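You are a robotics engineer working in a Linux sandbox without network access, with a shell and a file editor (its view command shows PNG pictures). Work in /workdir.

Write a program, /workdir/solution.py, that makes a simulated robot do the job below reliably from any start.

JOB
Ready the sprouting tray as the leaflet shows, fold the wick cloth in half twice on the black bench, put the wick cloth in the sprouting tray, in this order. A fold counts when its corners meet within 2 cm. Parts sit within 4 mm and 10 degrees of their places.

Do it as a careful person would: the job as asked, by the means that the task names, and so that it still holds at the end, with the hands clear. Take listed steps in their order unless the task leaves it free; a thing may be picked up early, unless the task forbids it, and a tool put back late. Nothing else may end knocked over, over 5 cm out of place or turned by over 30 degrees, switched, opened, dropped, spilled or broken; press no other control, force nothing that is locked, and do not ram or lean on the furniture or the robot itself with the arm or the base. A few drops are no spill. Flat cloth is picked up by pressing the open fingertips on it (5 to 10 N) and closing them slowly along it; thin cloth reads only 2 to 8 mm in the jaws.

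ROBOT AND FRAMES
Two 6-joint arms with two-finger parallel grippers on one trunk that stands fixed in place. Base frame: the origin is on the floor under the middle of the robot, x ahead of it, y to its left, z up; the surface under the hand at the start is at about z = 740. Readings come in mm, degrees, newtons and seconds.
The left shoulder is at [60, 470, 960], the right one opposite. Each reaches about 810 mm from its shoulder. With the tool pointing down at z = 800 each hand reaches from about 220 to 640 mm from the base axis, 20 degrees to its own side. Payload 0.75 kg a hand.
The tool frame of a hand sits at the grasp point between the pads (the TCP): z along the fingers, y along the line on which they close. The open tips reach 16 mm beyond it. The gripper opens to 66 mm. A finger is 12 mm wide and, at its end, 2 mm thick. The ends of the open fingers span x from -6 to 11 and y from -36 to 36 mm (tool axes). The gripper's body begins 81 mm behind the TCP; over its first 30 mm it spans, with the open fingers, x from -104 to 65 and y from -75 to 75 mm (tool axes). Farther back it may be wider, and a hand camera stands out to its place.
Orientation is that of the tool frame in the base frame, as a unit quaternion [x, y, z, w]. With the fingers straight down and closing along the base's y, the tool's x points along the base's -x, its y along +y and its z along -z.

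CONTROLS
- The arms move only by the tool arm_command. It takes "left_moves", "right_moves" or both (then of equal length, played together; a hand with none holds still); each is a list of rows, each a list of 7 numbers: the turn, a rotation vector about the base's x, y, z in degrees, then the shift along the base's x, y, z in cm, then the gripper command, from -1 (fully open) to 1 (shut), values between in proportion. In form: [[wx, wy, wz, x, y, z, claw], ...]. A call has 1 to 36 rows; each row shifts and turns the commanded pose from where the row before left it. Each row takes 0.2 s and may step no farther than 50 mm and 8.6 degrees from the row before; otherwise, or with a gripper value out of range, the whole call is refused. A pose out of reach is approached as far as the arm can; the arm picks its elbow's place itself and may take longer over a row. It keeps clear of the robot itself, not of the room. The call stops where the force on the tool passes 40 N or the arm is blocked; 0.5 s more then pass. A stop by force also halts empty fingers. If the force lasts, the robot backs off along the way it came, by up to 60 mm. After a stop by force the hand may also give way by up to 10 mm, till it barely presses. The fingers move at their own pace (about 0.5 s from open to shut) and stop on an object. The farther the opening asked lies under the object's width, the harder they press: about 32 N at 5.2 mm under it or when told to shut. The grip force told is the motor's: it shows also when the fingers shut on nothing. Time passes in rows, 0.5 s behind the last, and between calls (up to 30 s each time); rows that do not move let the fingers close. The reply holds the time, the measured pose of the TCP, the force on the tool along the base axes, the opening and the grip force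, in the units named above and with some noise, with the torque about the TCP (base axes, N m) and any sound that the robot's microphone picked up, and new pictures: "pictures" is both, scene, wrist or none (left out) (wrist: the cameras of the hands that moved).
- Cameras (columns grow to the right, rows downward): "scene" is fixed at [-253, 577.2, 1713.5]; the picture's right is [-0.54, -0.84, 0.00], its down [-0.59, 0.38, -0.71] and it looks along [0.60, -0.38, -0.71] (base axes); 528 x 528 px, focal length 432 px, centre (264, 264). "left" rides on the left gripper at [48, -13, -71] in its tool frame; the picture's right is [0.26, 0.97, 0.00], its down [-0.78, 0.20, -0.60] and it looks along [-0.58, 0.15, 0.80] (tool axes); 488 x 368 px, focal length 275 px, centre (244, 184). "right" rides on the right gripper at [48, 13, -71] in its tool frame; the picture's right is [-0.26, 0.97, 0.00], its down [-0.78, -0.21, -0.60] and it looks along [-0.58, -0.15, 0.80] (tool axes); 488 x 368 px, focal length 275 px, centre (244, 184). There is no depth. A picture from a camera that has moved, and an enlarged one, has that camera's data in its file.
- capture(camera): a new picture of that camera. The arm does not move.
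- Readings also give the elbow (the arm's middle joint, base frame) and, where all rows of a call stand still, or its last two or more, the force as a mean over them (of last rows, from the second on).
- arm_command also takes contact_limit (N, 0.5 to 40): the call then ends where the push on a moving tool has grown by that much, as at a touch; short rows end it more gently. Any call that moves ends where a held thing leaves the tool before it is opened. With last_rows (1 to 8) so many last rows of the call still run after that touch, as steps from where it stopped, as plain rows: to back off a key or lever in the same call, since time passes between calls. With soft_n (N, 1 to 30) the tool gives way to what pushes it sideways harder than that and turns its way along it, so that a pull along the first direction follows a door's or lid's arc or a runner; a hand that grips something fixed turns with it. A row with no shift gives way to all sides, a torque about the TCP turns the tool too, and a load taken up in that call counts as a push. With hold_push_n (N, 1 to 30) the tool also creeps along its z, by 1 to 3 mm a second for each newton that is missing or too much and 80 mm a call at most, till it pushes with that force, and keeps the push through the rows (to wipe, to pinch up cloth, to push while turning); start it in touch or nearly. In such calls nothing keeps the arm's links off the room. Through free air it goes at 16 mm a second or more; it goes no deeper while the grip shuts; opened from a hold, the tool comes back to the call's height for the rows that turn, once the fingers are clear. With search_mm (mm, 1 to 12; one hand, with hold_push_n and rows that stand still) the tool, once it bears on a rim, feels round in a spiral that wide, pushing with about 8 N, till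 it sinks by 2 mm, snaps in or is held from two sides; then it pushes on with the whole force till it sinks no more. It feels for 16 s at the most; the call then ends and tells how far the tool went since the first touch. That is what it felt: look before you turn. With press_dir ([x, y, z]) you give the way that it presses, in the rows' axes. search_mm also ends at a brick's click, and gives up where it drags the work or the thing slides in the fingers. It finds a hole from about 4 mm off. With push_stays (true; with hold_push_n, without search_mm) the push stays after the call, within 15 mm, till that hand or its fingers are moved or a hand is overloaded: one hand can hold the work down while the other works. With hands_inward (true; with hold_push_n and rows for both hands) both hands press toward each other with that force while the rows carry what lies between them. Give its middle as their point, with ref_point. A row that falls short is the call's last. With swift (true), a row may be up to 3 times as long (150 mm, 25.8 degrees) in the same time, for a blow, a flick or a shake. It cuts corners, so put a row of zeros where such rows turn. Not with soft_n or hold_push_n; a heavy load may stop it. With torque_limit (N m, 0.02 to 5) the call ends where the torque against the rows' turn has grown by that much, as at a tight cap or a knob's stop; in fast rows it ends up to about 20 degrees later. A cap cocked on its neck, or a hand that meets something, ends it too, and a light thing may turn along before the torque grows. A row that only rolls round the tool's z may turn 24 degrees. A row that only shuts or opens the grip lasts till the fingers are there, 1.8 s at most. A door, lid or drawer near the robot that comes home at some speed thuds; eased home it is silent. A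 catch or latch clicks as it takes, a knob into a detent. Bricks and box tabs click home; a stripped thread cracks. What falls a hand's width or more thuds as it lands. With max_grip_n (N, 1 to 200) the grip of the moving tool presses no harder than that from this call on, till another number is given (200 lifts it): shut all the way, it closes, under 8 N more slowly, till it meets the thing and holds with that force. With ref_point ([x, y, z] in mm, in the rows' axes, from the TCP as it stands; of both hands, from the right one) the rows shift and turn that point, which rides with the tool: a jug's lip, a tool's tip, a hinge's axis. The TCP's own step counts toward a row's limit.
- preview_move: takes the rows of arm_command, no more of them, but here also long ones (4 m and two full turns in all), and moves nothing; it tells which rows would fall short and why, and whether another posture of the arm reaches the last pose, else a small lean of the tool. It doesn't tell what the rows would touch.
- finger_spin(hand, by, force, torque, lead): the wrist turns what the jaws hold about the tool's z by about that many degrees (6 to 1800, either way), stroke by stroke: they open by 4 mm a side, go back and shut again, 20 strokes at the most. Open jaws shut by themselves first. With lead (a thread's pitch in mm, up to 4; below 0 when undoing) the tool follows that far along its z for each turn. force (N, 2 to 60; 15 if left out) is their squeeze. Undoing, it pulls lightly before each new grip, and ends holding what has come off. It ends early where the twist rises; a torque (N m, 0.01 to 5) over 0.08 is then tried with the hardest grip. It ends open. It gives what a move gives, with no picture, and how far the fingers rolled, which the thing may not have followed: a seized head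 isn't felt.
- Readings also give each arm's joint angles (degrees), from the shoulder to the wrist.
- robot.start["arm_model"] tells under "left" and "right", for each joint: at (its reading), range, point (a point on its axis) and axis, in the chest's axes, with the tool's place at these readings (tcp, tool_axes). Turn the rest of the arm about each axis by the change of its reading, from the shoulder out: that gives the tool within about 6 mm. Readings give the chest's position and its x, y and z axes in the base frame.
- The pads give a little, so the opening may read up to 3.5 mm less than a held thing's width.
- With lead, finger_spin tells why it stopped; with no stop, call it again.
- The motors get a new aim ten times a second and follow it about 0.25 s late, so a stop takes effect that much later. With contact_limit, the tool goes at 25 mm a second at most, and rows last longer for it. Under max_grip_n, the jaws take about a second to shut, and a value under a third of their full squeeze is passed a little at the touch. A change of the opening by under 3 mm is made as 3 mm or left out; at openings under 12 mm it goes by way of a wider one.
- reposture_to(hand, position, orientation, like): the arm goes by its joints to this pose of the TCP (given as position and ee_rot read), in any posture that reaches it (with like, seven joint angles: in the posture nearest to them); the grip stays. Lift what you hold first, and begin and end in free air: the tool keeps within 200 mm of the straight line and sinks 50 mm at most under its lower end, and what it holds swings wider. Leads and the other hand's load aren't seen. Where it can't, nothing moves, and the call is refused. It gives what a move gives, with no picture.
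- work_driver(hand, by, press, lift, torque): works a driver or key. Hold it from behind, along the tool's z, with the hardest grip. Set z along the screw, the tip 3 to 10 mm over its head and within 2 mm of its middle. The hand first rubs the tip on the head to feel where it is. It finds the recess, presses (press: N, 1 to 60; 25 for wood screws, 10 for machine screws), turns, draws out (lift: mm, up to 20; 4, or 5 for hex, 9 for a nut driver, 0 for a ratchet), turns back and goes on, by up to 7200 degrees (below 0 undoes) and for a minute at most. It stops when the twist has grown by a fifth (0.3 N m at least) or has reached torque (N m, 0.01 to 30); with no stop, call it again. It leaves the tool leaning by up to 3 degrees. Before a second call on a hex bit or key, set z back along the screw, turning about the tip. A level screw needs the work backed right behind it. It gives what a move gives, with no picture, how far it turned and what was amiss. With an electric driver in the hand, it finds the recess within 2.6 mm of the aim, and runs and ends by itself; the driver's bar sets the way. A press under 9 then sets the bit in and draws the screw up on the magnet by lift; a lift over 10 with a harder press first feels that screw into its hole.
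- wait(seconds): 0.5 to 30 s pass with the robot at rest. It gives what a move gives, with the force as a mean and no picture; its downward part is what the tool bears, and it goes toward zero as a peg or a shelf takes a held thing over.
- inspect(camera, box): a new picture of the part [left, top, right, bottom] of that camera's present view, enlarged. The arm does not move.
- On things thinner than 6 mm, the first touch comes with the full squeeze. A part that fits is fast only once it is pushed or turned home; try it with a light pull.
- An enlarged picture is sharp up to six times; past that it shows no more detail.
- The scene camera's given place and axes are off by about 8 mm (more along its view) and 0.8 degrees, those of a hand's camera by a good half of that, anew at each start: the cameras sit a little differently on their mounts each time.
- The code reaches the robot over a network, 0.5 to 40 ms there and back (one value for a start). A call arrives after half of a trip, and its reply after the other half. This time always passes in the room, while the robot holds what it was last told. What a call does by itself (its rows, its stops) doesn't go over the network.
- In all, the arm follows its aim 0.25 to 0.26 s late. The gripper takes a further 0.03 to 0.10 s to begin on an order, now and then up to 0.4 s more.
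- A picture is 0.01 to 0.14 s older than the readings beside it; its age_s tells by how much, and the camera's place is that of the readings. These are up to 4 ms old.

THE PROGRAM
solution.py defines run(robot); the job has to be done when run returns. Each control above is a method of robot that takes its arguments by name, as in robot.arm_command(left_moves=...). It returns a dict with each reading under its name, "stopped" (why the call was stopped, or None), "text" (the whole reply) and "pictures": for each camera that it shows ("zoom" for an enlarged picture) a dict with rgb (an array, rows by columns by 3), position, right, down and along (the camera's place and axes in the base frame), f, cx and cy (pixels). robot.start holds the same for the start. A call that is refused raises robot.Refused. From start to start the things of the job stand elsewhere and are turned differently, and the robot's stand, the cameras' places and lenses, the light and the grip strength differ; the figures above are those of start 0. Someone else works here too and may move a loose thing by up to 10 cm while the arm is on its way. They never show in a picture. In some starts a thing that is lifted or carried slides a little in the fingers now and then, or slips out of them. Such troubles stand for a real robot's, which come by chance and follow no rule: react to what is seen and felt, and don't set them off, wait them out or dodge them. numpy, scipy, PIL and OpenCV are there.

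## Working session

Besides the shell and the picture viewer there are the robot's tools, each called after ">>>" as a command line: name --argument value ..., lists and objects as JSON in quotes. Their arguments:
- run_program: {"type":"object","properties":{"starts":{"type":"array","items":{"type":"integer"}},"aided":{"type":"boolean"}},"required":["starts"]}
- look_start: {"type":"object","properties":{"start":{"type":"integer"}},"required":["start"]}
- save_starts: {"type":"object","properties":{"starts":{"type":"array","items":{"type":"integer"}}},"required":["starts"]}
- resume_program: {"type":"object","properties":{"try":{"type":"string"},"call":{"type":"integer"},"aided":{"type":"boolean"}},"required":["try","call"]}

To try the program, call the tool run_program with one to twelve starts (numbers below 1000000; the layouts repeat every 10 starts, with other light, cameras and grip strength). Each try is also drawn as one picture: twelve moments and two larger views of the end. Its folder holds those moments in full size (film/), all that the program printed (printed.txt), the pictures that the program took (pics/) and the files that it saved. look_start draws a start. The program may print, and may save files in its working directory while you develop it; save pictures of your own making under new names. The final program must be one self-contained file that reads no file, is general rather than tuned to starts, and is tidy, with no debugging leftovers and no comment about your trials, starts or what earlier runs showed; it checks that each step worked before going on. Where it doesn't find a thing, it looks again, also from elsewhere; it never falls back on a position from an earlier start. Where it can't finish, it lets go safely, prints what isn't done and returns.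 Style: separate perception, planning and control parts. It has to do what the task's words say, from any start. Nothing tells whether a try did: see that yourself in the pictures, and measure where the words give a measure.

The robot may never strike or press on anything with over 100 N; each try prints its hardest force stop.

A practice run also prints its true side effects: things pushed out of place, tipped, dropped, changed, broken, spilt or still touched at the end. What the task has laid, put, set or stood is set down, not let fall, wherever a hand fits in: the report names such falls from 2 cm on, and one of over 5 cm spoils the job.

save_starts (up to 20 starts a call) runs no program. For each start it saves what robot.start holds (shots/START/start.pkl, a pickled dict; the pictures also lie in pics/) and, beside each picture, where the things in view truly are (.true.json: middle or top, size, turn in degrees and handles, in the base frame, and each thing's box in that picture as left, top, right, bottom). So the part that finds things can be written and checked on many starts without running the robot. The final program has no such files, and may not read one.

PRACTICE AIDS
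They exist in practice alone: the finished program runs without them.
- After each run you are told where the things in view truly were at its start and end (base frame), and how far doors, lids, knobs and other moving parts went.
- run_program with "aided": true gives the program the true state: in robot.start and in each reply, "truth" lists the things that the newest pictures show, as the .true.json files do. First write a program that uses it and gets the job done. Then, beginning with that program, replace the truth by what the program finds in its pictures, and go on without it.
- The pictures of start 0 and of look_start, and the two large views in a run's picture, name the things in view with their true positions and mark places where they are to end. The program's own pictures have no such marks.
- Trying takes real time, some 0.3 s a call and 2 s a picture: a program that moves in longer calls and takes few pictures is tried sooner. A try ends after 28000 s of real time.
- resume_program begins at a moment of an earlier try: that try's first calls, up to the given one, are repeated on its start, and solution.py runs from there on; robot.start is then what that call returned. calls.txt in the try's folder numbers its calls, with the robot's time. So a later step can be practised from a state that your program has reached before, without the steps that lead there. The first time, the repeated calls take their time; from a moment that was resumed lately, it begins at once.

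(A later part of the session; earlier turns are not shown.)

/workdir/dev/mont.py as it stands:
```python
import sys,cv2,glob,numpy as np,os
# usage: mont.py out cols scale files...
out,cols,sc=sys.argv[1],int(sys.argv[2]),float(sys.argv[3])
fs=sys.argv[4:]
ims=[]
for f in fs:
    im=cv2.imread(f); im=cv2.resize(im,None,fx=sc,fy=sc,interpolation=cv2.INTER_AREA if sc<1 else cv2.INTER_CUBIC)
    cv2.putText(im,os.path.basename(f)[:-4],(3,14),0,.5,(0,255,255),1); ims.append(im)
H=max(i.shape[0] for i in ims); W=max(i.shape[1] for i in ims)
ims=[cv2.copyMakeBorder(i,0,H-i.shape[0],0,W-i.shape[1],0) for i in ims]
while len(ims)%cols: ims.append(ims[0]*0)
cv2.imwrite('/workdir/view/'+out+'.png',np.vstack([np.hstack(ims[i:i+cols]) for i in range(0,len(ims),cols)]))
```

```bash
cd /workdir && cat src/80_cloth.py
```

```text
# ============================================================================
# The job: folding the cloth and laying it in the tray
# ============================================================================

PINCH_OPENING = 46.0
PINCH_PUSH = 8.0
FOLD_PUSH = 13.0        # on four layers, which then do not slide on each other
SLIDE_PUSH = 8.0
CREASE_PULL = 10.0      # how much farther apart the hands are sent than they pinched, to keep the crease taut
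CREASE_SAG = 5.0        # by which that pull lifts the left hand and lowers the right one
HOLDS_CLOTH = 0.5       # the least opening of jaws with cloth in them
OVERHANG = 22.0         # of the cloth over the bench's edge, where the fingers can take it by its faces
FLAP_LEAN = 40.0
TRAIL = 80.0            # how far behind the fingers the drawn cloth keeps its track


def check_cloth_held(hands):
    if any(hand.opening < HOLDS_CLOTH for hand in hands):
        raise Dropped("the wick cloth slipped out of the fingers")


def move_cloth(body, routes, taut=True, speed=STEADY):
    """Move the hands that hold the cloth, and make sure that they got there with it."""
    stopped = body.move(routes, speed, pressing=taut)
    note("moved", *(difference(hand.pose, poses[-1]) for hand, poses in routes.items()))
    check_cloth_held(routes)
    if stopped:
        raise Trouble(f"a hand with the wick cloth was stopped ({stopped})")


def find_bench_edge(hand):
    """The x of the bench's edge next to the robot."""
    for x, y in ((310, 200), (260, 300), (380, 240)):
        hand.move(*over(hand, aimed([x, hand.sign * y, 900.0], -90.0 * hand.sign, 0.0)))
        edge = sight_bench_edge(hand.look(), [x - 25.0, hand.sign * (y - 20.0)], 45.0, 60.0)
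        if edge is not None:
            return edge
    raise Trouble("the bench's edge was not found")


def find_open_cloth(body, cloth):
    """Each hand looks at the cloth from over its own side of it. Returns the cloth and the hands' pictures."""
    hands = list(body.hands.values())
    elsewhere = [[-90, 0, 0], [90, 90, 0], [0, -180, 0]]
    for hand in hands:
        hand.aperture = PINCH_OPENING
    for _ in range(6):
        lookouts = {hand: cloth.pose @ aimed([0.0, hand.sign * (OPEN[1] / 2 + 25), 190.0], -90.0 * hand.sign, 0.0)
                    for hand in hands}
        body.move({hand: over(hand, within_reach(hand, pose)) for hand, pose in lookouts.items()})
        pictures = {hand: hand.look() for hand in hands}
        found, share = sight_cloth(list(pictures.values()), cloth, 130.0, 45.0)
        note("cloth", found.middle, yaw_of(found.pose), share)
        if share > 0.75:
            near = np.abs(difference(found.pose, cloth.pose) / [25, 25, 25, 10, 10, 10]).max() < 1.0
            cloth = Cloth(level_frame(found.middle, (yaw_of(found.pose) + 45.0) % 90.0 - 45.0), OPEN)
            if near:
                return cloth, pictures
        elif elsewhere:
            cloth = Cloth(shifted(cloth.pose, elsewhere.pop(0)), OPEN)
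        else:
            break
    raise Trouble("the wick cloth was not found lying flat")


def corner_place(picture, corner, span):
    """Where a corner is by this picture, else where it is believed to be."""
    place = sight_corner(picture, corner, span)
    note("  corner", corner[:3, 3], place)
    return corner[:3, 3] if place is None else place


def side_grip(hand, cloth, picture):
    """The pose in which a hand pinches the middle of the edge on its own side."""
    cloth, _ = sight_cloth([picture], cloth, 20.0, 4.0)
    near, far = (corner_place(picture, cloth.corner(along, hand.sign), 18.0) for along in (-1, 1))
    inward = heading(azimuth_of(far - near) - 90.0 * hand.sign)
    hem = sight_hem(picture, (near + far) / 2, inward, 14.0)
    note("  hem", hem)
    return eased(hand, aimed(hem + 10.0 * inward + UP, azimuth_of(inward), 0.0), -inward, 20.0)


def hover(body, cloth, grips):
    """Bring the hands over their grips. Returns their pictures from there, or None if the cloth has been moved."""
    body.move({hand: [shifted(pose, UP * 40)] for hand, pose in grips.items()})
    pictures = [hand.look() for hand in grips]
    note("in place", outline_share(pictures, cloth))
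    return pictures if outline_share(pictures, cloth) > 0.5 else None


def pinch_up(body, grips, push):
    """Pinch the flat cloth with each hand in its pose. Returns whether they all have it."""
    body.move({hand: [shifted(pose, UP * 12)] for hand, pose in grips.items()}, SLOW)
    for hand, pose in grips.items():
        hand.settle(shifted(pose, UP * 10), level=1.5, height=4.0)
    body.move({hand: [pose] for hand, pose in grips.items()}, SLOW)
    note("down", *(difference(hand.pose, pose)[:3] for hand, pose in grips.items()))
    body.pinch(list(grips), push)
    note("pinched", *((difference(hand.pose, pose)[:3], hand.opening) for hand, pose in grips.items()))
    if any(hand.opening < HOLDS_CLOTH for hand in grips):
        let_go(body, list(grips))
        return False
    return True


def let_go(body, hands, rise=70.0):
    body.set_openings({hand: 24.0 for hand in hands})
    body.move({hand: [within_reach(hand, shifted(hand.pose, UP * rise))] for hand in hands}, 2 * SLOW)


def find_folded_cloth(body, cloth):
    """The right hand looks for the folded cloth from over where it should be, then from elsewhere."""
    left, right = body.hands.values()
    for hand in (left, right):
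        hand.aperture, hand.model.rise = FULL_OPENING, 0.0
    height = 90.0 + 0.55 * cloth.size[0]
    for span, azimuth, back, up in ((45, 10, 70, height), (130, 45, 130, 290), (130, 90, 150, 260), (130, 0, 60, 290)):
        lookout = within_reach(right, aimed(cloth.middle - back * heading(azimuth) + up * UP, azimuth, 0.0))
        body.move({left: over(left, rest_pose(left)), right: over(right, lookout, 860.0)})
        picture = right.look()
        found, share = sight_cloth([picture], cloth, span, 12.0 + span / 4)
        note("folded", found.middle, yaw_of(found.pose), share)
        if share > 0.65:
            return by_far_end(picture, found) if cloth.size == HALVED else found
    raise Trouble("the wick cloth was not found lying neatly folded")


def crease_pose(hand, crease, length, roll):
    """The hand at its end of the crease, whose frame lies at the right end, with the fingers rolled toward the hems."""
    end = aimed([0.0, length * (hand.sign > 0), 0.0], -90.0 * hand.sign, 0.0)
    return eased(hand, crease @ leaned(end, [0.0, -roll, 0.0]), [0, hand.sign, 0], 20.0)


def press_on_cloth(hand, pose):
    """Set the open fingertips on the cloth from above, and lean on it till the hand's load is taken away."""
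    hand.move(pose, speed=SLOW)
    hand.load = -SLIDE_PUSH
    hand.body.follow({hand: [hand.pose] * 2}, pressing=True)
    note("pressed", difference(hand.pose, pose), hand.force)


def swing_halved(body, pivot, length):
    """The right hand keeps its pinch while the left one presses on the other end and draws it to the bench's edge.

    They draw apart a little on the way, so that the crease ends up straight.
    """
    left, right = body.hands.values()
    touch = aimed([58.0, length - 55.0, 3.0], -90.0, 0.0)
    stages = np.linspace(0, 1, 7)
    creases = [level_frame(pivot + [22 * (done ** 2 - 1), 9 * (1 - done), 0], 20 + 66 * done) for done in stages]
    left.set_opening(24.0)
    left.move(backed(left.pose, 30.0), shifted(creases[0] @ touch, UP * 35), speed=FAST, opening=PINCH_OPENING)
    press_on_cloth(left, creases[0] @ touch)
    routes = {left: [], right: []}
    for crease, done in zip(creases[1:], stages[1:]):
        apart = crease[:3, 1] * done
        routes[left].append(within_reach(left, shifted(crease @ touch, 5.0 * apart)))
        lifted = shifted(crease, UP * (21.5 - 9 * done) - 7.0 * apart)
        routes[right].append(crease_pose(right, lifted, length, 40 - 24 * done))
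    body.move(routes, STEADY, pressing=True)
    note("swung", right.tip, left.tip, carry(creases[-1] @ touch, FINGERTIP), left.force)
    note("film", (500, -20, 770))
    left.load = 0.0
    right.set_opening(24.0)
    body.move({left: [backed(left.pose, 50.0)], right: [backed(right.pose, 50.0)]}, 2 * SLOW)


def lay_doubled(body, corner):
    """Lift the cloth that the hands pinch, so that its halves hang together, and lay it down doubled.

    The fingers roll as it is laid, or the lower half would come out short. It is then swung round on the bench till
    the crease is on the right and two of its corners are at the given place. Returns where it should lie.
    """
    left, right = hands = list(body.hands.values())
    length, yaw = np.linalg.norm(left.tip - right.tip) + CREASE_PULL, azimuth_of(left.tip - right.tip) - 90.0
    pivot = np.array([corner[0] + length - 2.0, corner[1] - 145.0, CLOTH_Z])

    def holding(hand, offset, turn, roll):
        return crease_pose(hand, level_frame(pivot + offset - UP * CREASE_SAG * hand.sign, turn), length, roll)

    lifting = [(right.tip - pivot + UP * 60, yaw, 0), ([50, 40, 160], 10, 30), ([123, 50, 155], 20, 62)]
    laying = [([106, 53, 128], 20, 62), ([62, 38, 85], 20, 62), ([18, 22, 45], 20, 55), ([-22, 9, 22], 20, 40)]
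    for path in (lifting, laying):
        move_cloth(body, {hand: [holding(hand, *stage) for stage in path] for hand in hands})
        note("film", (500, -20, 770))
    swing_halved(body, pivot, length)
    return Cloth(level_frame(pivot + [4.0 - length / 2, 74.0, 0.0], -6.0), HALVED)


def fold_first(body, cloth, corner):
    """Fold the open cloth along the line between the middles of two edges. If it slips, it is laid back first."""
    for _ in range(4):
        cloth, pictures = find_open_cloth(body, cloth)
        grips = {hand: side_grip(hand, cloth, picture) for hand, picture in pictures.items()}
        if hover(body, cloth, grips) and pinch_up(body, grips, PINCH_PUSH):
            with suppress(Dropped):
                return lay_doubled(body, corner)
            body.move({hand: [shifted(pose, UP * 10)] for hand, pose in grips.items()}, STEADY, pressing=True)
            let_go(body, list(grips))
    raise Trouble("the wick cloth could not be pinched up and laid doubled")


def slide_cloth(hand, corner, goal, bench_edge):
    """Press the open fingertips on the folded cloth, and slide its near left corner from one frame to another."""
    inside = max(OVERHANG, bench_edge - corner[0, 3]) + 30.0
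    touch = level_frame([0, 0, 0], 45.0) @ aimed([inside, -68.0, 3.0], 0.0, 0.0)
    start, end = (eased(hand, pose @ touch, (pose @ touch)[:3, 0], 25.0) for pose in (corner, goal))
    hand.aperture = PINCH_OPENING
    hand.move(*over(hand, shifted(start, UP * 35), 820.0))
    press_on_cloth(hand, start)
    end = shifted(end, goal[:3, :3] @ corner[:3, :3].T @ (hand.tip - carry(start, FINGERTIP)) * [1, 1, 0])
    hand.move(end, speed=12.0, pressing=True)
    note("slid", difference(hand.pose, end), hand.force)
    lag = (carry(end, FINGERTIP) - hand.tip) * [1, 1, 0]
    if abs(lag[0]) > 2.0:
        hand.move(shifted(end, lag), speed=SLOW, pressing=True)
        note("slid", difference(hand.pose, end), hand.force)
    hand.body.follow({hand: [hand.pose] * 2}, pressing=True)
    hand.load = 0.0
    hand.shift(UP * 30, SLOW)


def flap_pose(hand, point, spin, lean=FLAP_LEAN, tilt=0.0):
    """The hand reaches in from its side of the cloth, rolled about its own axis by the spin."""
    return eased(hand, leaned(aimed(point, hand.sign * spin, tilt), [-hand.sign * lean, 0, 0]), [-1, 0, 0], 5.0)


def feel_bench(body, poses):
    """Each leaning hand touches the bench under its pose with its lower fingertip, which shows how high it truly is."""
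    def clearance(hand, pose):
        tips = [FINGERTIP + [0.0, sign * (hand.aperture / 2 + 1.5), 0.0] for sign in (1, -1)]
        return carry(pose, tips)[:, 2].min() - BENCH_Z

    body.move({hand: [shifted(pose, -UP * (clearance(hand, pose) + 5.0))] for hand, pose in poses.items()}, SLOW,
              pressing=True)
    for hand in poses:
        hand.load = -5.0
    note("  touch", *((clearance(hand, hand.pose), hand.force[2]) for hand in poses))
    body.follow({hand: [hand.pose] * 2 for hand in poses}, pressing=True)
    note("  touch", *((clearance(hand, hand.pose), hand.force[2]) for hand in poses))
    for hand in poses:
        hand.load = 0.0
        hand.model.rise -= clearance(hand, hand.pose)


def measure_overhang(body, cloth, bench_edge):
    """Each hand looks at its near corner from close by. Returns where each corner is and how far it overhangs."""
    corners = {hand: cloth.corner(-1, hand.sign) for hand in body.hands.values()}
    routes = {}
    for hand, corner in corners.items():
        hand.aperture = 52.0
        beside = [bench_edge + 24.0, corner[1, 3] + hand.sign * 20.0, BENCH_Z + 38.0]
        routes[hand] = over(hand, flap_pose(hand, beside, 0.0), 850.0)
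        routes[hand][1] = shifted(routes[hand][1], [0, hand.sign * 110.0, 0])
    body.move(routes)
    feel_bench(body, {hand: route[-1] for hand, route in routes.items()})
    body.move({hand: [shifted(hand.pose, UP * 15), flap_pose(hand, corner[:3, 3] + [16.0, hand.sign * 30.0, 48.0], 0.0)]
               for hand, corner in corners.items()}, STEADY)
    places, overhangs = {}, {}
    for hand, corner in corners.items():
        picture = hand.look()
        place = sight_corner(picture, corner, 24.0)
        if place is not None:
            edge = sight_bench_edge(picture, [bench_edge - 4.0, place[1] + hand.sign * 25.0], 22.0, 36.0) or bench_edge
            side = sight_hem(picture, np.array([edge + 18.0, place[1], CLOTH_Z]), heading(-90.0 * hand.sign), 16.0)
            places[hand], overhangs[hand] = np.r_[place[0], side[1:]], edge - place[0]
            note("  overhang", hand.side, place, edge, side, overhangs[hand])
    return places, overhangs


def edge_grip(hand, place, overhang):
    """The pose from which a hand closes on an overhanging corner.

    The lower finger goes as deep as the corner droops, and as near to the bench's edge as its taper lets it.
    The left hand's corner is one of loose layers; the right hand's is on a crease.
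    """
    bite, depths = (26.0, (11.0, 13.0, 19.5, 22.5)) if hand.sign > 0 else (22.0, (10.5, 14.5, 18.5, 21.5))
    depth = np.interp(overhang, (18.5, 22.0, 25.5, 28.0), depths)
    point = [place[0] + overhang - 1.17 * depth + 6.0, place[1] - hand.sign * bite, BENCH_Z + 19.0 - depth]
    for lean, tilt in ((42.0, 3.0), (42.0, 0.0), (42.0, -3.0), (42.0, -6.0), (36.0, -8.0)):
        pose = flap_pose(hand, point, 0.0, lean, tilt)
        if hand.can_follow(shifted(pose, [-11.0, hand.sign * 30.0, -3.0])):
            break
    note("  lean", lean, tilt)
    return pose


def leave_overhang(body):
    """Open the fingers at the bench's edge, and take them out sideways."""
    hands = body.hands.values()
    body.set_openings({hand: 40.0 for hand in hands})
    body.move({hand: [shifted(hand.pose, [-14.0, hand.sign * 34.0, up]) for up in (0.0, 60.0)] for hand in hands},
              1.5 * SLOW)


def take_overhang(body, places, overhangs):
    """Each hand takes its overhanging corner by the faces. Returns whether they all have it."""
    grips = {hand: edge_grip(hand, place, overhangs[hand]) for hand, place in places.items()}

    def go(speed, *offsets, **options):
        body.move({hand: [shifted(pose, [-back, hand.sign * out, up]) for back, out, up in offsets]
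                   for hand, pose in grips.items()}, speed, **options)

    go(1.5 * SLOW, (9, 30, 32), (9, 30, 2))
    go(SLOW, (7, 2, 0), (0, 0, 0), pressing=True)
    note("at", *(difference(hand.pose, pose)[:3] for hand, pose in grips.items()), look=grips)
    touching = {hand: hand.pose for hand in grips}
    body.move({hand: [shifted(pose, [0, hand.sign * 10.0, 0])] for hand, pose in touching.items()}, 4.0, opening=16.0)
    note("half", *(difference(hand.pose, pose)[:3] for hand, pose in grips.items()), look=grips)
    low = {hand: 0.7 * max(BENCH_Z + 3.5 - hand.tip[2], 0.0) for hand in grips}
    deeper = {hand: [6.0 + hand.sign + low[hand], hand.sign, 3.0 + low[hand]] for hand in grips}
    body.move({hand: [shifted(pose, deeper[hand])] for hand, pose in touching.items()}, 4.0)
    note("in", *(difference(hand.pose, pose)[:3] for hand, pose in grips.items()), look=grips)
    body.set_openings({hand: SHUT for hand in grips})
    note("closed", *((hand.tip, hand.opening) for hand, pose in grips.items()), look=grips)
    if all(hand.opening > 2 * HOLDS_CLOTH for hand in grips):
        return True
    leave_overhang(body)
    return False


def evened_corner(cloth, left, right):
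    """Where the near left corner has to go for both corners to overhang alike, given their overhangs now.

    A cloth that is drawn sideways by one end turns about a point near its other end.
    """
    turn = np.clip(1.1 * azimuth_of([HALVED[1], right - left + 3.0]), -7.0, 5.0)
    left += np.radians(turn) * HALVED[1] / 2
    corner = turned(cloth.corner(-1, 1), UP * turn, carry(cloth.pose, [100.0, 0.0, 0.0]))
    return shifted(corner, [left - OVERHANG, 0, 0])


def take_at_edge(body, cloth, bench_edge, side):
    """Slide the halved cloth till its near end overhangs the bench's edge, and take it there by its corners.

    side is the y to which its left side is brought if it has to go far. Returns the cloth and the corners' places.
    """
    left, right = body.hands.values()
    leeway = 12.0
    for _ in range(7):
        cloth = find_folded_cloth(body, cloth)
        corner, goal = cloth.corner(-1, 1), level_frame([bench_edge - OVERHANG + 5.0, side, CLOTH_Z], -51.0)
        note("by length", bench_edge - corner[0, 3])
        short, aside, askew = difference(corner, goal)[[0, 1, 5]]
        if -leeway < short < 20.0 and abs(aside) < 45.0 and abs(askew) < 11.0:
            places, overhangs = measure_overhang(body, cloth, bench_edge)
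            if len(places) == 2:
                if 16.0 < overhangs[left] < 30.0 and 10.0 < overhangs[right] < 30.0:
                    if take_overhang(body, places, overhangs):
                        return cloth, places
                    continue
                leeway, goal = 22.0, evened_corner(cloth, overhangs[left], overhangs[right])
            rest(left)
        slide_cloth(right, corner, goal, bench_edge)
        cloth = Cloth(goal @ inverse(cloth.corner(-1, 1)) @ cloth.pose, cloth.size)
    raise Trouble("the wick cloth could not be taken at the bench's edge")


def turn_flap(body, cloth, corners):
    """Carry the held end of the halved cloth over onto its other end and let it go. Returns that end's corners.

    The hands keep close together, so that they do not pull the flap out of each other's grip.
    If it slips on the way up, it is laid back, and None is returned.
    """
    left, right = hands = list(body.hands.values())
    along, across = cloth.pose[:3, :2].T
    starts = {hand: hand.tip for hand in hands}
    far = {hand: np.r_[corners[hand][0] + HALVED[0] - 4.0, cloth.corner(1, hand.sign)[1:3, 3]] for hand in hands}
    beyond, aside = {left: -1.0, right: 0.0}, {left: -15.0, right: 12.0}

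    def swung(hand, angle):
        forward = (far[hand] + corners[hand] - 2 * starts[hand]) @ along + beyond[hand]
        travel = forward * along + (far[hand] - corners[hand]) @ across * across
        travel[2] = BENCH_Z + 23.0 - starts[hand][2]
        slack = min(angle / 30.0, 1.0) * aside[hand] * across + np.interp(angle, (2, 20, 120), (0, 12, 0)) * along
        point = starts[hand] + slack + travel * (1 - np.cos(np.radians(angle))) / 2
        spin = np.interp(angle, (0, 90, 130, 160, 180), (0, 85, 138, 150, 153))
        lean = np.interp(angle, (0, 60, 95, 130, 180), (FLAP_LEAN, 62, 62, FLAP_LEAN, 46))
        return flap_pose(hand, point + UP * 110 * np.sin(np.radians(angle)), spin, lean)

    rising = {hand: [swung(hand, angle) for angle in (2, *range(15, 130, 15), 130)] for hand in hands}
    try:
        move_cloth(body, rising)
    except Dropped:
        reached = int(np.argmin([span(left.pose, pose) for pose in rising[left]]))
        body.move({hand: poses[reached::-1] for hand, poses in rising.items()}, STEADY, pressing=True)
        leave_overhang(body)
        return None
    for hand in hands:
        picture = hand.look()
        picture.hidden[:] = 0       # the corner lies close beside the shut fingers
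        far[hand] = corner_place(picture, level_frame(far[hand], yaw_of(cloth.corner(1, hand.sign))), 32.0)
    try:
        move_cloth(body, {hand: [swung(hand, angle) for angle in (145, 162, 171, 180)] for hand in hands})
    except Dropped:
        body.move({hand: [swung(hand, 180)] for hand in hands}, STEADY, pressing=True)
    note("landed", *((hand.tip, carry(swung(hand, 180), FINGERTIP)) for hand in hands), look=hands)
    body.set_openings({hand: 14.0 for hand in hands})
    note("opened", *(hand.tip for hand in hands), look=hands)
    body.move({hand: [shifted(backed(hand.pose, 32.0), [0, hand.sign * 6.0, 0])] for hand in hands}, SLOW, opening=40.0)
    note("backed", *(hand.tip for hand in hands), look=hands)
    body.move({hand: [shifted(hand.pose, [-15, 0, 70]), shifted(hand.pose, [-70, hand.sign * 90, 120])]
               for hand in hands})
    return far


def fold_second(body, cloth, bench_edge, side):
    """Take the halved cloth's near end at the bench's edge and turn it over. Returns the quartered cloth."""
    for _ in range(3):
        cloth, corners = take_at_edge(body, cloth, bench_edge, side)
        far = turn_flap(body, cloth, corners)
        if far:
            middle = np.mean(list(far.values()), 0) - cloth.pose[:3, 0] * QUARTERED[0] / 2
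            return Cloth(level_frame(middle, yaw_of(cloth.pose)), QUARTERED)
    raise Trouble("the wick cloth kept slipping out of the fingers")


def basin_of(tray):
    return tray.pose @ level_frame([-131.5, 0.0, 4.0], 0.0)


def fold_grip(hand, cloth, fold):
    """The pose in which a hand pinches the quartered cloth's fold: one fingertip beside it, the other on the layers."""
    azimuth = yaw_of(cloth.pose) - 90.0
    toward = heading(azimuth + 180.0 * (abs(wrap(azimuth - bearing(hand, fold))) < 90.0))
    return eased(hand, aimed(fold + 2.0 * UP, azimuth, 0.0), toward, 20.0)


def pinch_fold(hand, cloth, bite):
    """Pinch the quartered cloth at the middle of its fold, that deep. Returns whether the hand has it."""
    along = cloth.pose[:3, 0]
    fold = carry(cloth.pose, [-QUARTERED[0] / 2, -6.0, 0.0])
    hand.aperture = PINCH_OPENING
    pictures = hover(hand.body, cloth, {hand: fold_grip(hand, cloth, fold)})
    if pictures is None:
        return False
    fold = sight_hem(pictures[0], fold, along, 16.0) + (bite - PINCH_OPENING / 2) * along
    note("  fold", fold)
    return pinch_up(hand.body, {hand: fold_grip(hand, cloth, fold)}, FOLD_PUSH)


def draw_along(hand, points):
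    """Draw the held cloth through the points, and turn the hand as the cloth swings round behind it."""
    tail, poses = hand.tip + TRAIL * hand.pose[:3, 1], []
    for start, end in zip([hand.tip, *points], points):
        for point in np.linspace(start, end, 5)[1:]:
            behind = unit((tail - point) * [1, 1, 0])
            tail = point + TRAIL * behind
            poses.append(eased(hand, aimed(point, azimuth_of(behind) - 90.0, 0.0), [-1, -0.5, 0]))
    move_cloth(hand.body, {hand: poses}, taut=False, speed=2 * SLOW)


def draw_into_basin(hand, basin, tray_moved):
    """Draw the cloth by its fold over the left rim into the basin, but not into a tray that has been moved."""
    hand.body.follow({hand: [hand.pose] * 2})       # with the push off them, the fingers close fully
    hand.shift(UP * 8.0, SLOW)
    start, gate = carry(inverse(basin), hand.tip + 10.0 * hand.pose[:3, 1]), np.array([4.0, 165.0, 58.0])
    start[2] = max(start[2], 34.0)
    if start[1] > 230.0:
        draw_along(hand, carry(basin, [start, gate]))
        note("gate", hand.tip, hand.opening, look=[hand])
    if tray_moved():
        hand.shift([0.0, 30.0, CLOTH_Z + 6.0 - hand.tip[2]])
        return
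    stages = [[gate[0], y, height] for y, height in ((130, 60), (80, 58), (20, 32), (-25, 12)) if y < start[1] - 20]
    draw_along(hand, carry(basin, [*stages, [gate[0], -60.0, 7.0]]))
    note("drawn", hand.tip, hand.opening)


def put_in_tray(body, cloth, tray, watch):
    """Pinch the quartered cloth by its fold, lay it in the tray's basin and see that it lies there."""
    hand = body.hands["right"]
    for attempt in range(6):
        cloth = find_folded_cloth(body, cloth)
        if watch.tray_moved():
            watch.find_tray(hand)
            continue
        miss = carry(inverse(basin_of(tray)), cloth.middle)[:2]
        note("laid", miss, yaw_of(cloth.pose) - yaw_of(basin_of(tray)))
        if np.abs(miss).max() < 40.0:
            return
        if pinch_fold(hand, cloth, 30.0 + attempt):
            note("held", hand.tip, look=[hand])
            with suppress(Dropped):
                draw_into_basin(hand, basin_of(tray), watch.tray_moved)
            trailing = unit(hand.pose[:3, 1] * [1, 1, 0])
            cloth = Cloth(level_frame(np.r_[hand.tip[:2], CLOTH_Z] + 55.0 * trailing, azimuth_of(trailing)), QUARTERED)
            hand.set_opening(40.0, 3)
            hand.shift(UP * 70.0, 2 * SLOW)
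    raise Trouble("the wick cloth does not lie within the tray")


class Watch:
    """Keeps the fixed camera on the tray while the hands are busy elsewhere."""

    def __init__(self, body, tray):
        self.body, self.tray = body, tray
        self.seen = np.uint8(0)
        self.alarm = False
        self.reset()

    def reset(self):
        self.tray_moved()
        self.alarm = False

    def tray_moved(self):
        """Whether the tray's green has shown up, since the last reset, where it had not been."""
        picture = Picture(self.body.call("capture", camera="scene")["pictures"]["scene"])
        green = colour_mask(picture, "green").astype(np.uint8)
        note("new green", covered_area(picture, green > self.seen, basin_of(self.tray)[:3, 3], 210.0))
        self.alarm |= covered_area(picture, green > self.seen, basin_of(self.tray)[:3, 3], 210.0) > 2000.0
        self.seen = self.seen | cv2.dilate(green, np.ones((5, 5)))
        return self.alarm

    def find_tray(self, hand):
        search(hand, self.tray)
        rest(hand)
        self.reset()
```

```bash
cd /workdir && P=runs/130_start32/pics; python3 dev/mont.py a 3 1.0 $P/204_left.png $P/205_right.png $P/223_right.png $P/229_left.png $P/230_right.png $P/245_left.png $P/246_right.png $P/253_right.png $P/256_right.png; ls $P | grep png | tail -22 | tr '\n' ' '
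```

```text
193_scene.png 195_left.png 197_left.png 198_right.png 200_left.png 201_right.png 204_left.png 205_right.png 223_right.png 229_left.png 230_right.png 245_left.png 246_right.png 253_right.png 254_scene.png 256_right.png 267_scene.png 272_right.png 273_scene.png 276_left.png 278_left.png 288_left.png 
```

View /workdir/view/a.png

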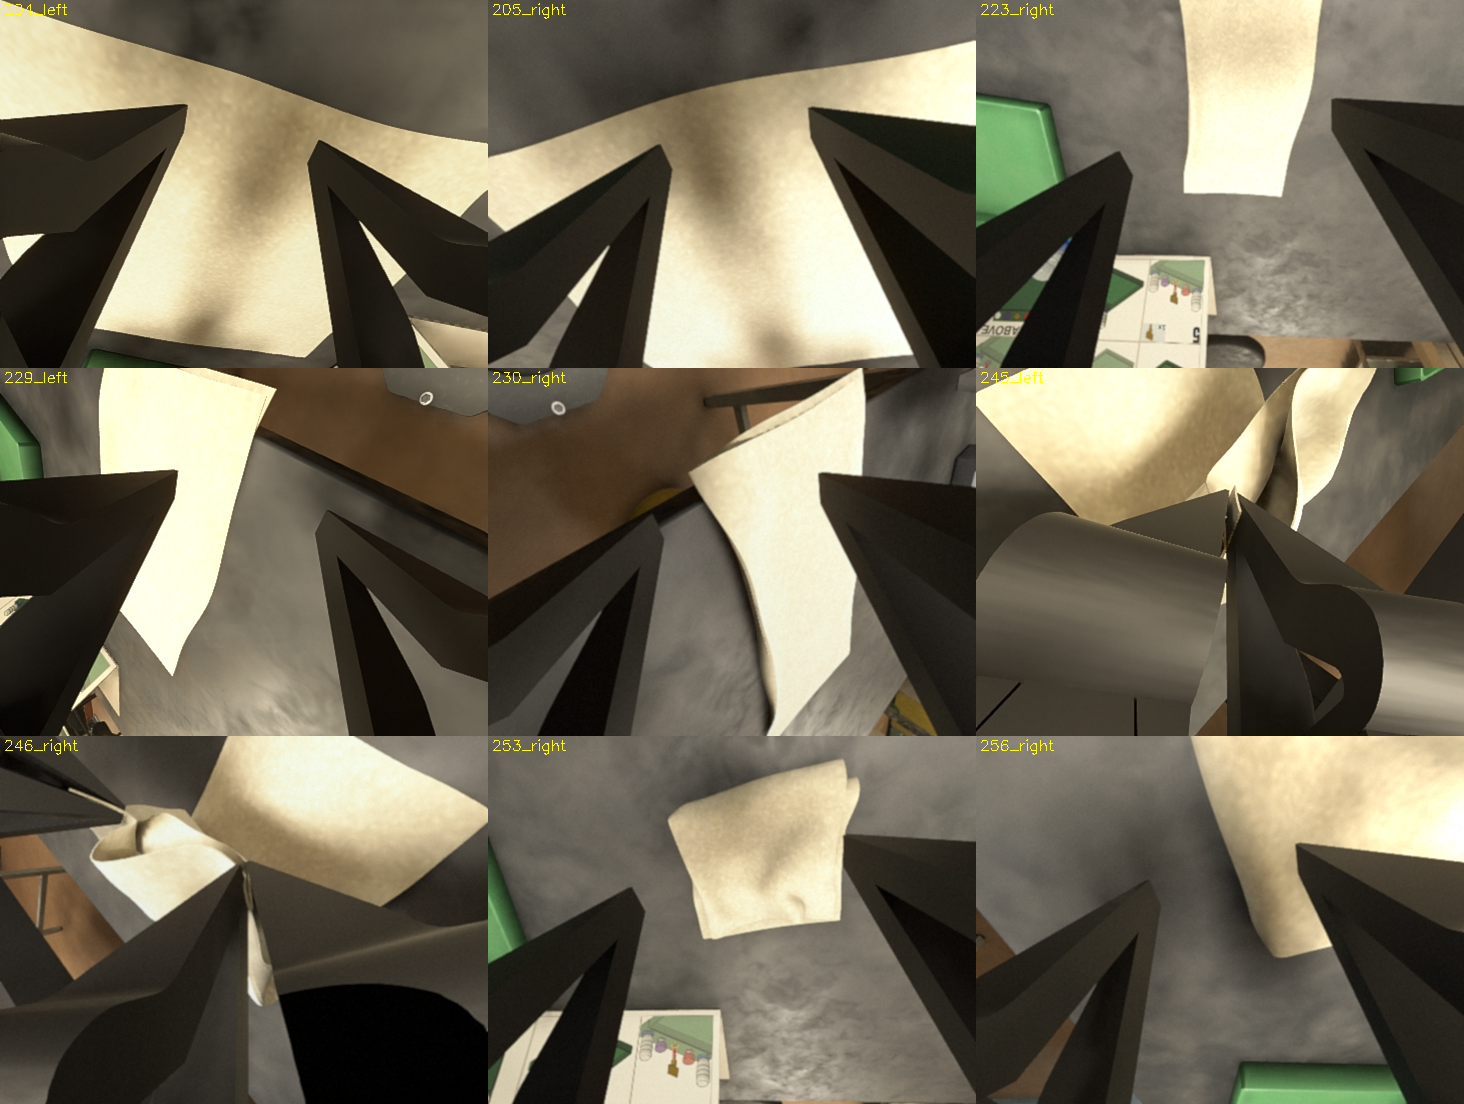

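```bash
cd /workdir && for d in runs/09[0-9]* runs/1[0-2]*; do if grep -q "closed" $d/printed.txt 2>/dev/null; then echo "== $d"; grep -E "overhang|closed|lean" $d/printed.txt | cut -c1-170; fi; done | tail -150
```

```text
(no output)
```

```bash
cd /workdir && cat dev/debug.py; cat dev/cfg.py; cat src/90_run.py; cat dev/build.sh; ls runs/130_start32
```

```text
# ---- development harness
import pickle, traceback, io, sys, time
np.set_printoptions(precision=1, suppress=True, linewidth=200)
LOG=[]; STATE={}
def note(*words,look=()):
    if words[0] is None: return
    for hand in look: hand.look()
    if words[0]=='film':
        if FILM:
            r=STATE['robot']; p=Picture(r.start['pictures']['scene']); X=np.array(words[1] if len(words)>1 else (420,-50,770),float); c=p.project(X); h=230*p.scale_at(X)
            r.inspect(camera='scene',box=[int(c[0]-h),int(c[1]-h),int(c[0]+h),int(c[1]+h)])
        return
    with open('notes.txt','a') as f:
        f.write('[%d %.0fs] '%(len(LOG)-1+STATE.get('base',0),STATE.get('t',0))+' '.join(('%.2f'%w if isinstance(w,(float,np.floating)) else str(w)) for w in words)+'\n')
def truth(name):
    return STATE.get('truth',{}).get(name)
class Logged:
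    def __init__(s,r):
        s._r=r; s.start=r.start; s.Refused=r.Refused; LOG.append(('start',{},r.start))
    def __getattr__(s,n):
        def f(**k):
            o=getattr(s._r,n)(**k); LOG.append((n,k,o)); STATE['t']=o.get('time_s',STATE.get('t',0))
            if o.get('stopped'): note('   stop:',o['stopped'][:110])
            for l in o['text'].split('\n'):
                if 'sound' in l or 'heard' in l or 'short' in l: note('   text:',l[:160])
            for t in o.get('truth',[]): STATE.setdefault('truth',{})[t['name']+(' top' if 'top' in t else '')]=t
            for t in o.get('truth',[]):
                if t['name']=='wick cloth' and o.get('pictures'):
                    c=np.array(t['own_corners']); line='   TRUE %s top %d open %.2f spread %.0f'%(str(c.astype(int).tolist()).replace(' ',''),t['top_z'],t['lies_open'],np.linalg.norm(c[:,None,:2]-c[:,:2],axis=-1).max())
                    if line!=STATE.get('line'): STATE['line']=line; note(line)
            return o
        return f
def _flat(x,memo):
    if id(x) in memo: return memo[id(x)]
    if isinstance(x,Logged): return None
    if type(x).__name__ in('Job','Body','Hand','ArmModel','Holder','Socket','Cloth','Watch'):
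        d=memo[id(x)]={'__class__':type(x).__name__}
        d.update({k:_flat(v,memo) for k,v in vars(x).items() if k!='body' or type(x).__name__!='Holder'}); return d
    if isinstance(x,(list,tuple)): return [_flat(v,memo) for v in x]
    if isinstance(x,dict): return {k:_flat(v,memo) for k,v in x.items()}
    return x if isinstance(x,(np.ndarray,float,int,str,bool,np.generic)) else None
def _restore(x,d,seen):
    if id(x) in seen: return
    seen.add(id(x))
    for k,v in d.items():
        if k=='__class__' or v is None: continue
        if k=='watch':
            w=x.watch=Watch.__new__(Watch); w.body,w.tray,w.seen,w.alarm=x.body,x.tray,v['seen'],False; continue
        cur=getattr(x,k,None)
        if isinstance(v,dict) and '__class__' in v and k!='cloth':
            if cur is None: cur=globals()[v['__class__']].__new__(globals()[v['__class__']]); setattr(x,k,cur)
            _restore(cur,v,seen)
        elif k=='sockets':
            for a,b in zip(cur,v): a.filled=b['filled']
        elif k=='cloth': x.cloth=Cloth(v['pose'],tuple(v['size']))
        elif k=='hands':
            for n in v: _restore(cur[n],v[n],seen)
        else: setattr(x,k,v)
def run(robot):
    robot=STATE['robot']=Logged(robot)
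    try:
        if RESUME:
            now=robot.start
            first,base,saved=pickle.load(open('/workdir/runs/%s/ck_%s.pkl'%RESUME,'rb'))
            robot.start=first; job=Job(robot); _restore(job,saved,set()); STATE['base']=base
            LOG[0]=('start',{},first)
            if globals().get('ADHOC'):
                for h in job.body.hands.values(): h.strain=np.zeros(6); h.slack=np.zeros(6); h.sag=np.zeros(6); h.read(now); h.aperture=SHUT if h.opening<8 else h.opening
            if job.watch is None and job.bench_edge: job.watch=Watch(job.body,job.tray)
        else: job=Job(robot); first=robot.start
        steps=dict(zip('survey fetch feeder1 feeder2 red purple stake park first second put return'.split(),[s for _,s in job.steps()]))
        for name in PLAN or list(steps):
            note('==',name)
            steps[name]() if name in steps else globals()[name](job)
            note('film'); pickle.dump((first,len(LOG)-1+STATE.get('base',0),_flat(job,{})),open('ck_%s.pkl'%name,'wb'))
            note('== done',name,{h.side:h.model.errors for h in job.body.hands.values()} if name=='survey' else '')
        if not PLAN: job.clear_hands()
    except Exception: print(traceback.format_exc()[-900:])
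    finally: pickle.dump(LOG,open('log.pkl','wb'))

import os
def queued():
    n=int(max(os.listdir('/workdir/runs'))[:3]); return QUEUE[max(0,min(len(QUEUE)-1,n-Q0))]
import os
def queued():
    n=int(max(os.listdir('/workdir/runs'))[:3]); return QUEUE[max(0,min(len(QUEUE)-1,n-Q0))]
RESUME=('107_start18','second'); PLAN=['put']; FILM=True
Q0=128; QUEUE=[(-8.,46.,38.),(-4.,46.,28.)]
FOLD_ASIDE,FOLD_OPENING,FOLD_BITE=queued()
print(queued())
# ============================================================================
# The job: its steps in their order
# ============================================================================

HANDOVER = level_frame([388.0, -30.0, BENCH_Z], 0.0)      # where both hands reach the rack


def note(*words, look=()): pass
class Job:
    def __init__(self, robot):
        self.body = Body(robot)
        self.left, self.right = self.body.hands["left"], self.body.hands["right"]
        self.tray, self.rack = empty_tray(), full_rack()
        self.cloth = Cloth(level_frame([480.0, -50.0, CLOTH_Z], 0.0), OPEN)
        self.rack_home = self.mismatch = self.bench_edge = self.watch = None

    def steps(self):
        return [("find the tray and its parts", self.survey),
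                ("bring the socket block within reach", self.fetch_rack),
                ("seat the right drip feeder", lambda: self.fit(3, 4, 0.0)),
                ("seat the left drip feeder", lambda: self.fit(4, 0, 0.0)),
                ("seat the dial thermometer", lambda: self.fit(0, 1, 42.0)),
                ("seat the moisture meter", lambda: self.fit(1, 3, -42.0)),
                ("seat the name stake", lambda: self.fit(2, 2, 0.0)),
                ("make room for folding", self.park_rack),
                ("fold the wick cloth once", self.fold_once),
                ("fold the wick cloth again", self.fold_again),
                ("put the wick cloth in the tray", self.put_away),
                ("put the socket block back", self.return_rack)]

    def survey(self):
        start = self.body.robot.start
        for hand in self.body.hands.values():
            tool = stated_tool(start, hand.side)
            hand.model.mount = find_camera_mount(start["pictures"][hand.side], tool, hand.opening)
        calibrate(self.body, {self.left: self.rack, self.right: self.tray})

    def fetch_rack(self):
        origin = move_rack(self.left, self.rack, HANDOVER)
        self.rack_home = origin if self.rack_home is None else self.rack_home
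        rest(self.left)
        by_left = self.rack.pose[:3, 3]
        self.mismatch = by_left - search(self.right, self.rack).pose[:3, 3]

    def fit(self, slot, socket, turn):
        task = (self.right, self.rack, self.rack.sockets[slot], self.tray, self.tray.sockets[socket], turn)
        try:
            fit_part(*task)
        except OutOfReach:
            rest(self.right)
            self.fetch_rack()
            fit_part(*task)

    def fold_side(self):
        """The y of the halved cloth's left side that leaves the right hand room beside the tray's parts."""
        feeder = (self.tray.pose @ self.tray.sockets[0].seat)[1, 3]
        return float(np.clip(feeder + 190.0 + HALVED[1], 45.0, 90.0))

    def clear_rack_away(self):
        """The left hand takes the rack from the cloth. Returns by how much the hands differed on where it stood."""
        rest(self.right)
        by_right, parking = self.rack.pose[:3, 3], level_frame([520.0, self.fold_side() + 255.0, BENCH_Z], 0.0)
        return move_rack(self.left, self.rack, parking)[:3, 3] - by_right

    def park_rack(self):
        try:
            mismatch = self.clear_rack_away()
        except OutOfReach:
            rest(self.left)
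            move_rack(self.right, self.rack, shifted(HANDOVER, -self.mismatch * [1, 1, 0]))
            mismatch = self.clear_rack_away()
        left_change, right_change = align_arms(self.body, HANDOVER[:3, 3], (self.mismatch, mismatch))
        self.rack.pose, self.rack_home = left_change @ self.rack.pose, left_change @ self.rack_home
        self.tray.pose = right_change @ self.tray.pose
        self.watch = Watch(self.body, self.tray)

    def fold_once(self):
        self.bench_edge = find_bench_edge(self.left)
        note("bench edge", self.bench_edge)
        self.cloth = fold_first(self.body, self.cloth, (self.bench_edge - OVERHANG, self.fold_side()))

    def fold_again(self):
        self.cloth = fold_second(self.body, self.cloth, self.bench_edge, self.fold_side())

    def put_away(self):
        put_in_tray(self.body, self.cloth, self.tray, self.watch)

    def return_rack(self):
        rest(self.right)
        move_rack(self.left, self.rack, self.rack_home)

    def clear_hands(self):
        """Set down what is still held, and take the hands away."""
        hands = list(self.body.hands.values())
        for hand in hands:
            hand.load = 0.0
            if hand.aperture == SHUT and hand.opening >= HOLDS_CLOTH:
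                hand.shift(UP * min(BENCH_Z + 12.0 - hand.tip[2], 0.0), SLOW, contact_limit=12.0)
        holding = {hand: min(hand.opening + 16.0, FULL_OPENING) for hand in hands if hand.aperture == SHUT}
        if holding:
            self.body.set_openings(holding, 2)
        self.body.move({hand: [raised(hand, hand.pose, TRAVEL_Z)] for hand in hands})


def run(robot):
    job = Job(robot)
    steps = job.steps()
    try:
        while steps:
            steps[0][1]()
            steps.pop(0)
    except (Trouble, robot.Refused) as trouble:
        print(f"Stopped: {trouble}.\nNot done: {'; '.join(name for name, _ in steps)}.")
    finally:
        job.clear_hands()
#!/bin/bash
# build.sh [extra files]: lib.py from src; solution.py = src + extras
cd /workdir; cat src/*.py > dev/lib.py; cat src/*.py "$@" > solution.py
calls.txt
film
film.png
pics
printed.txt
solution.py
```

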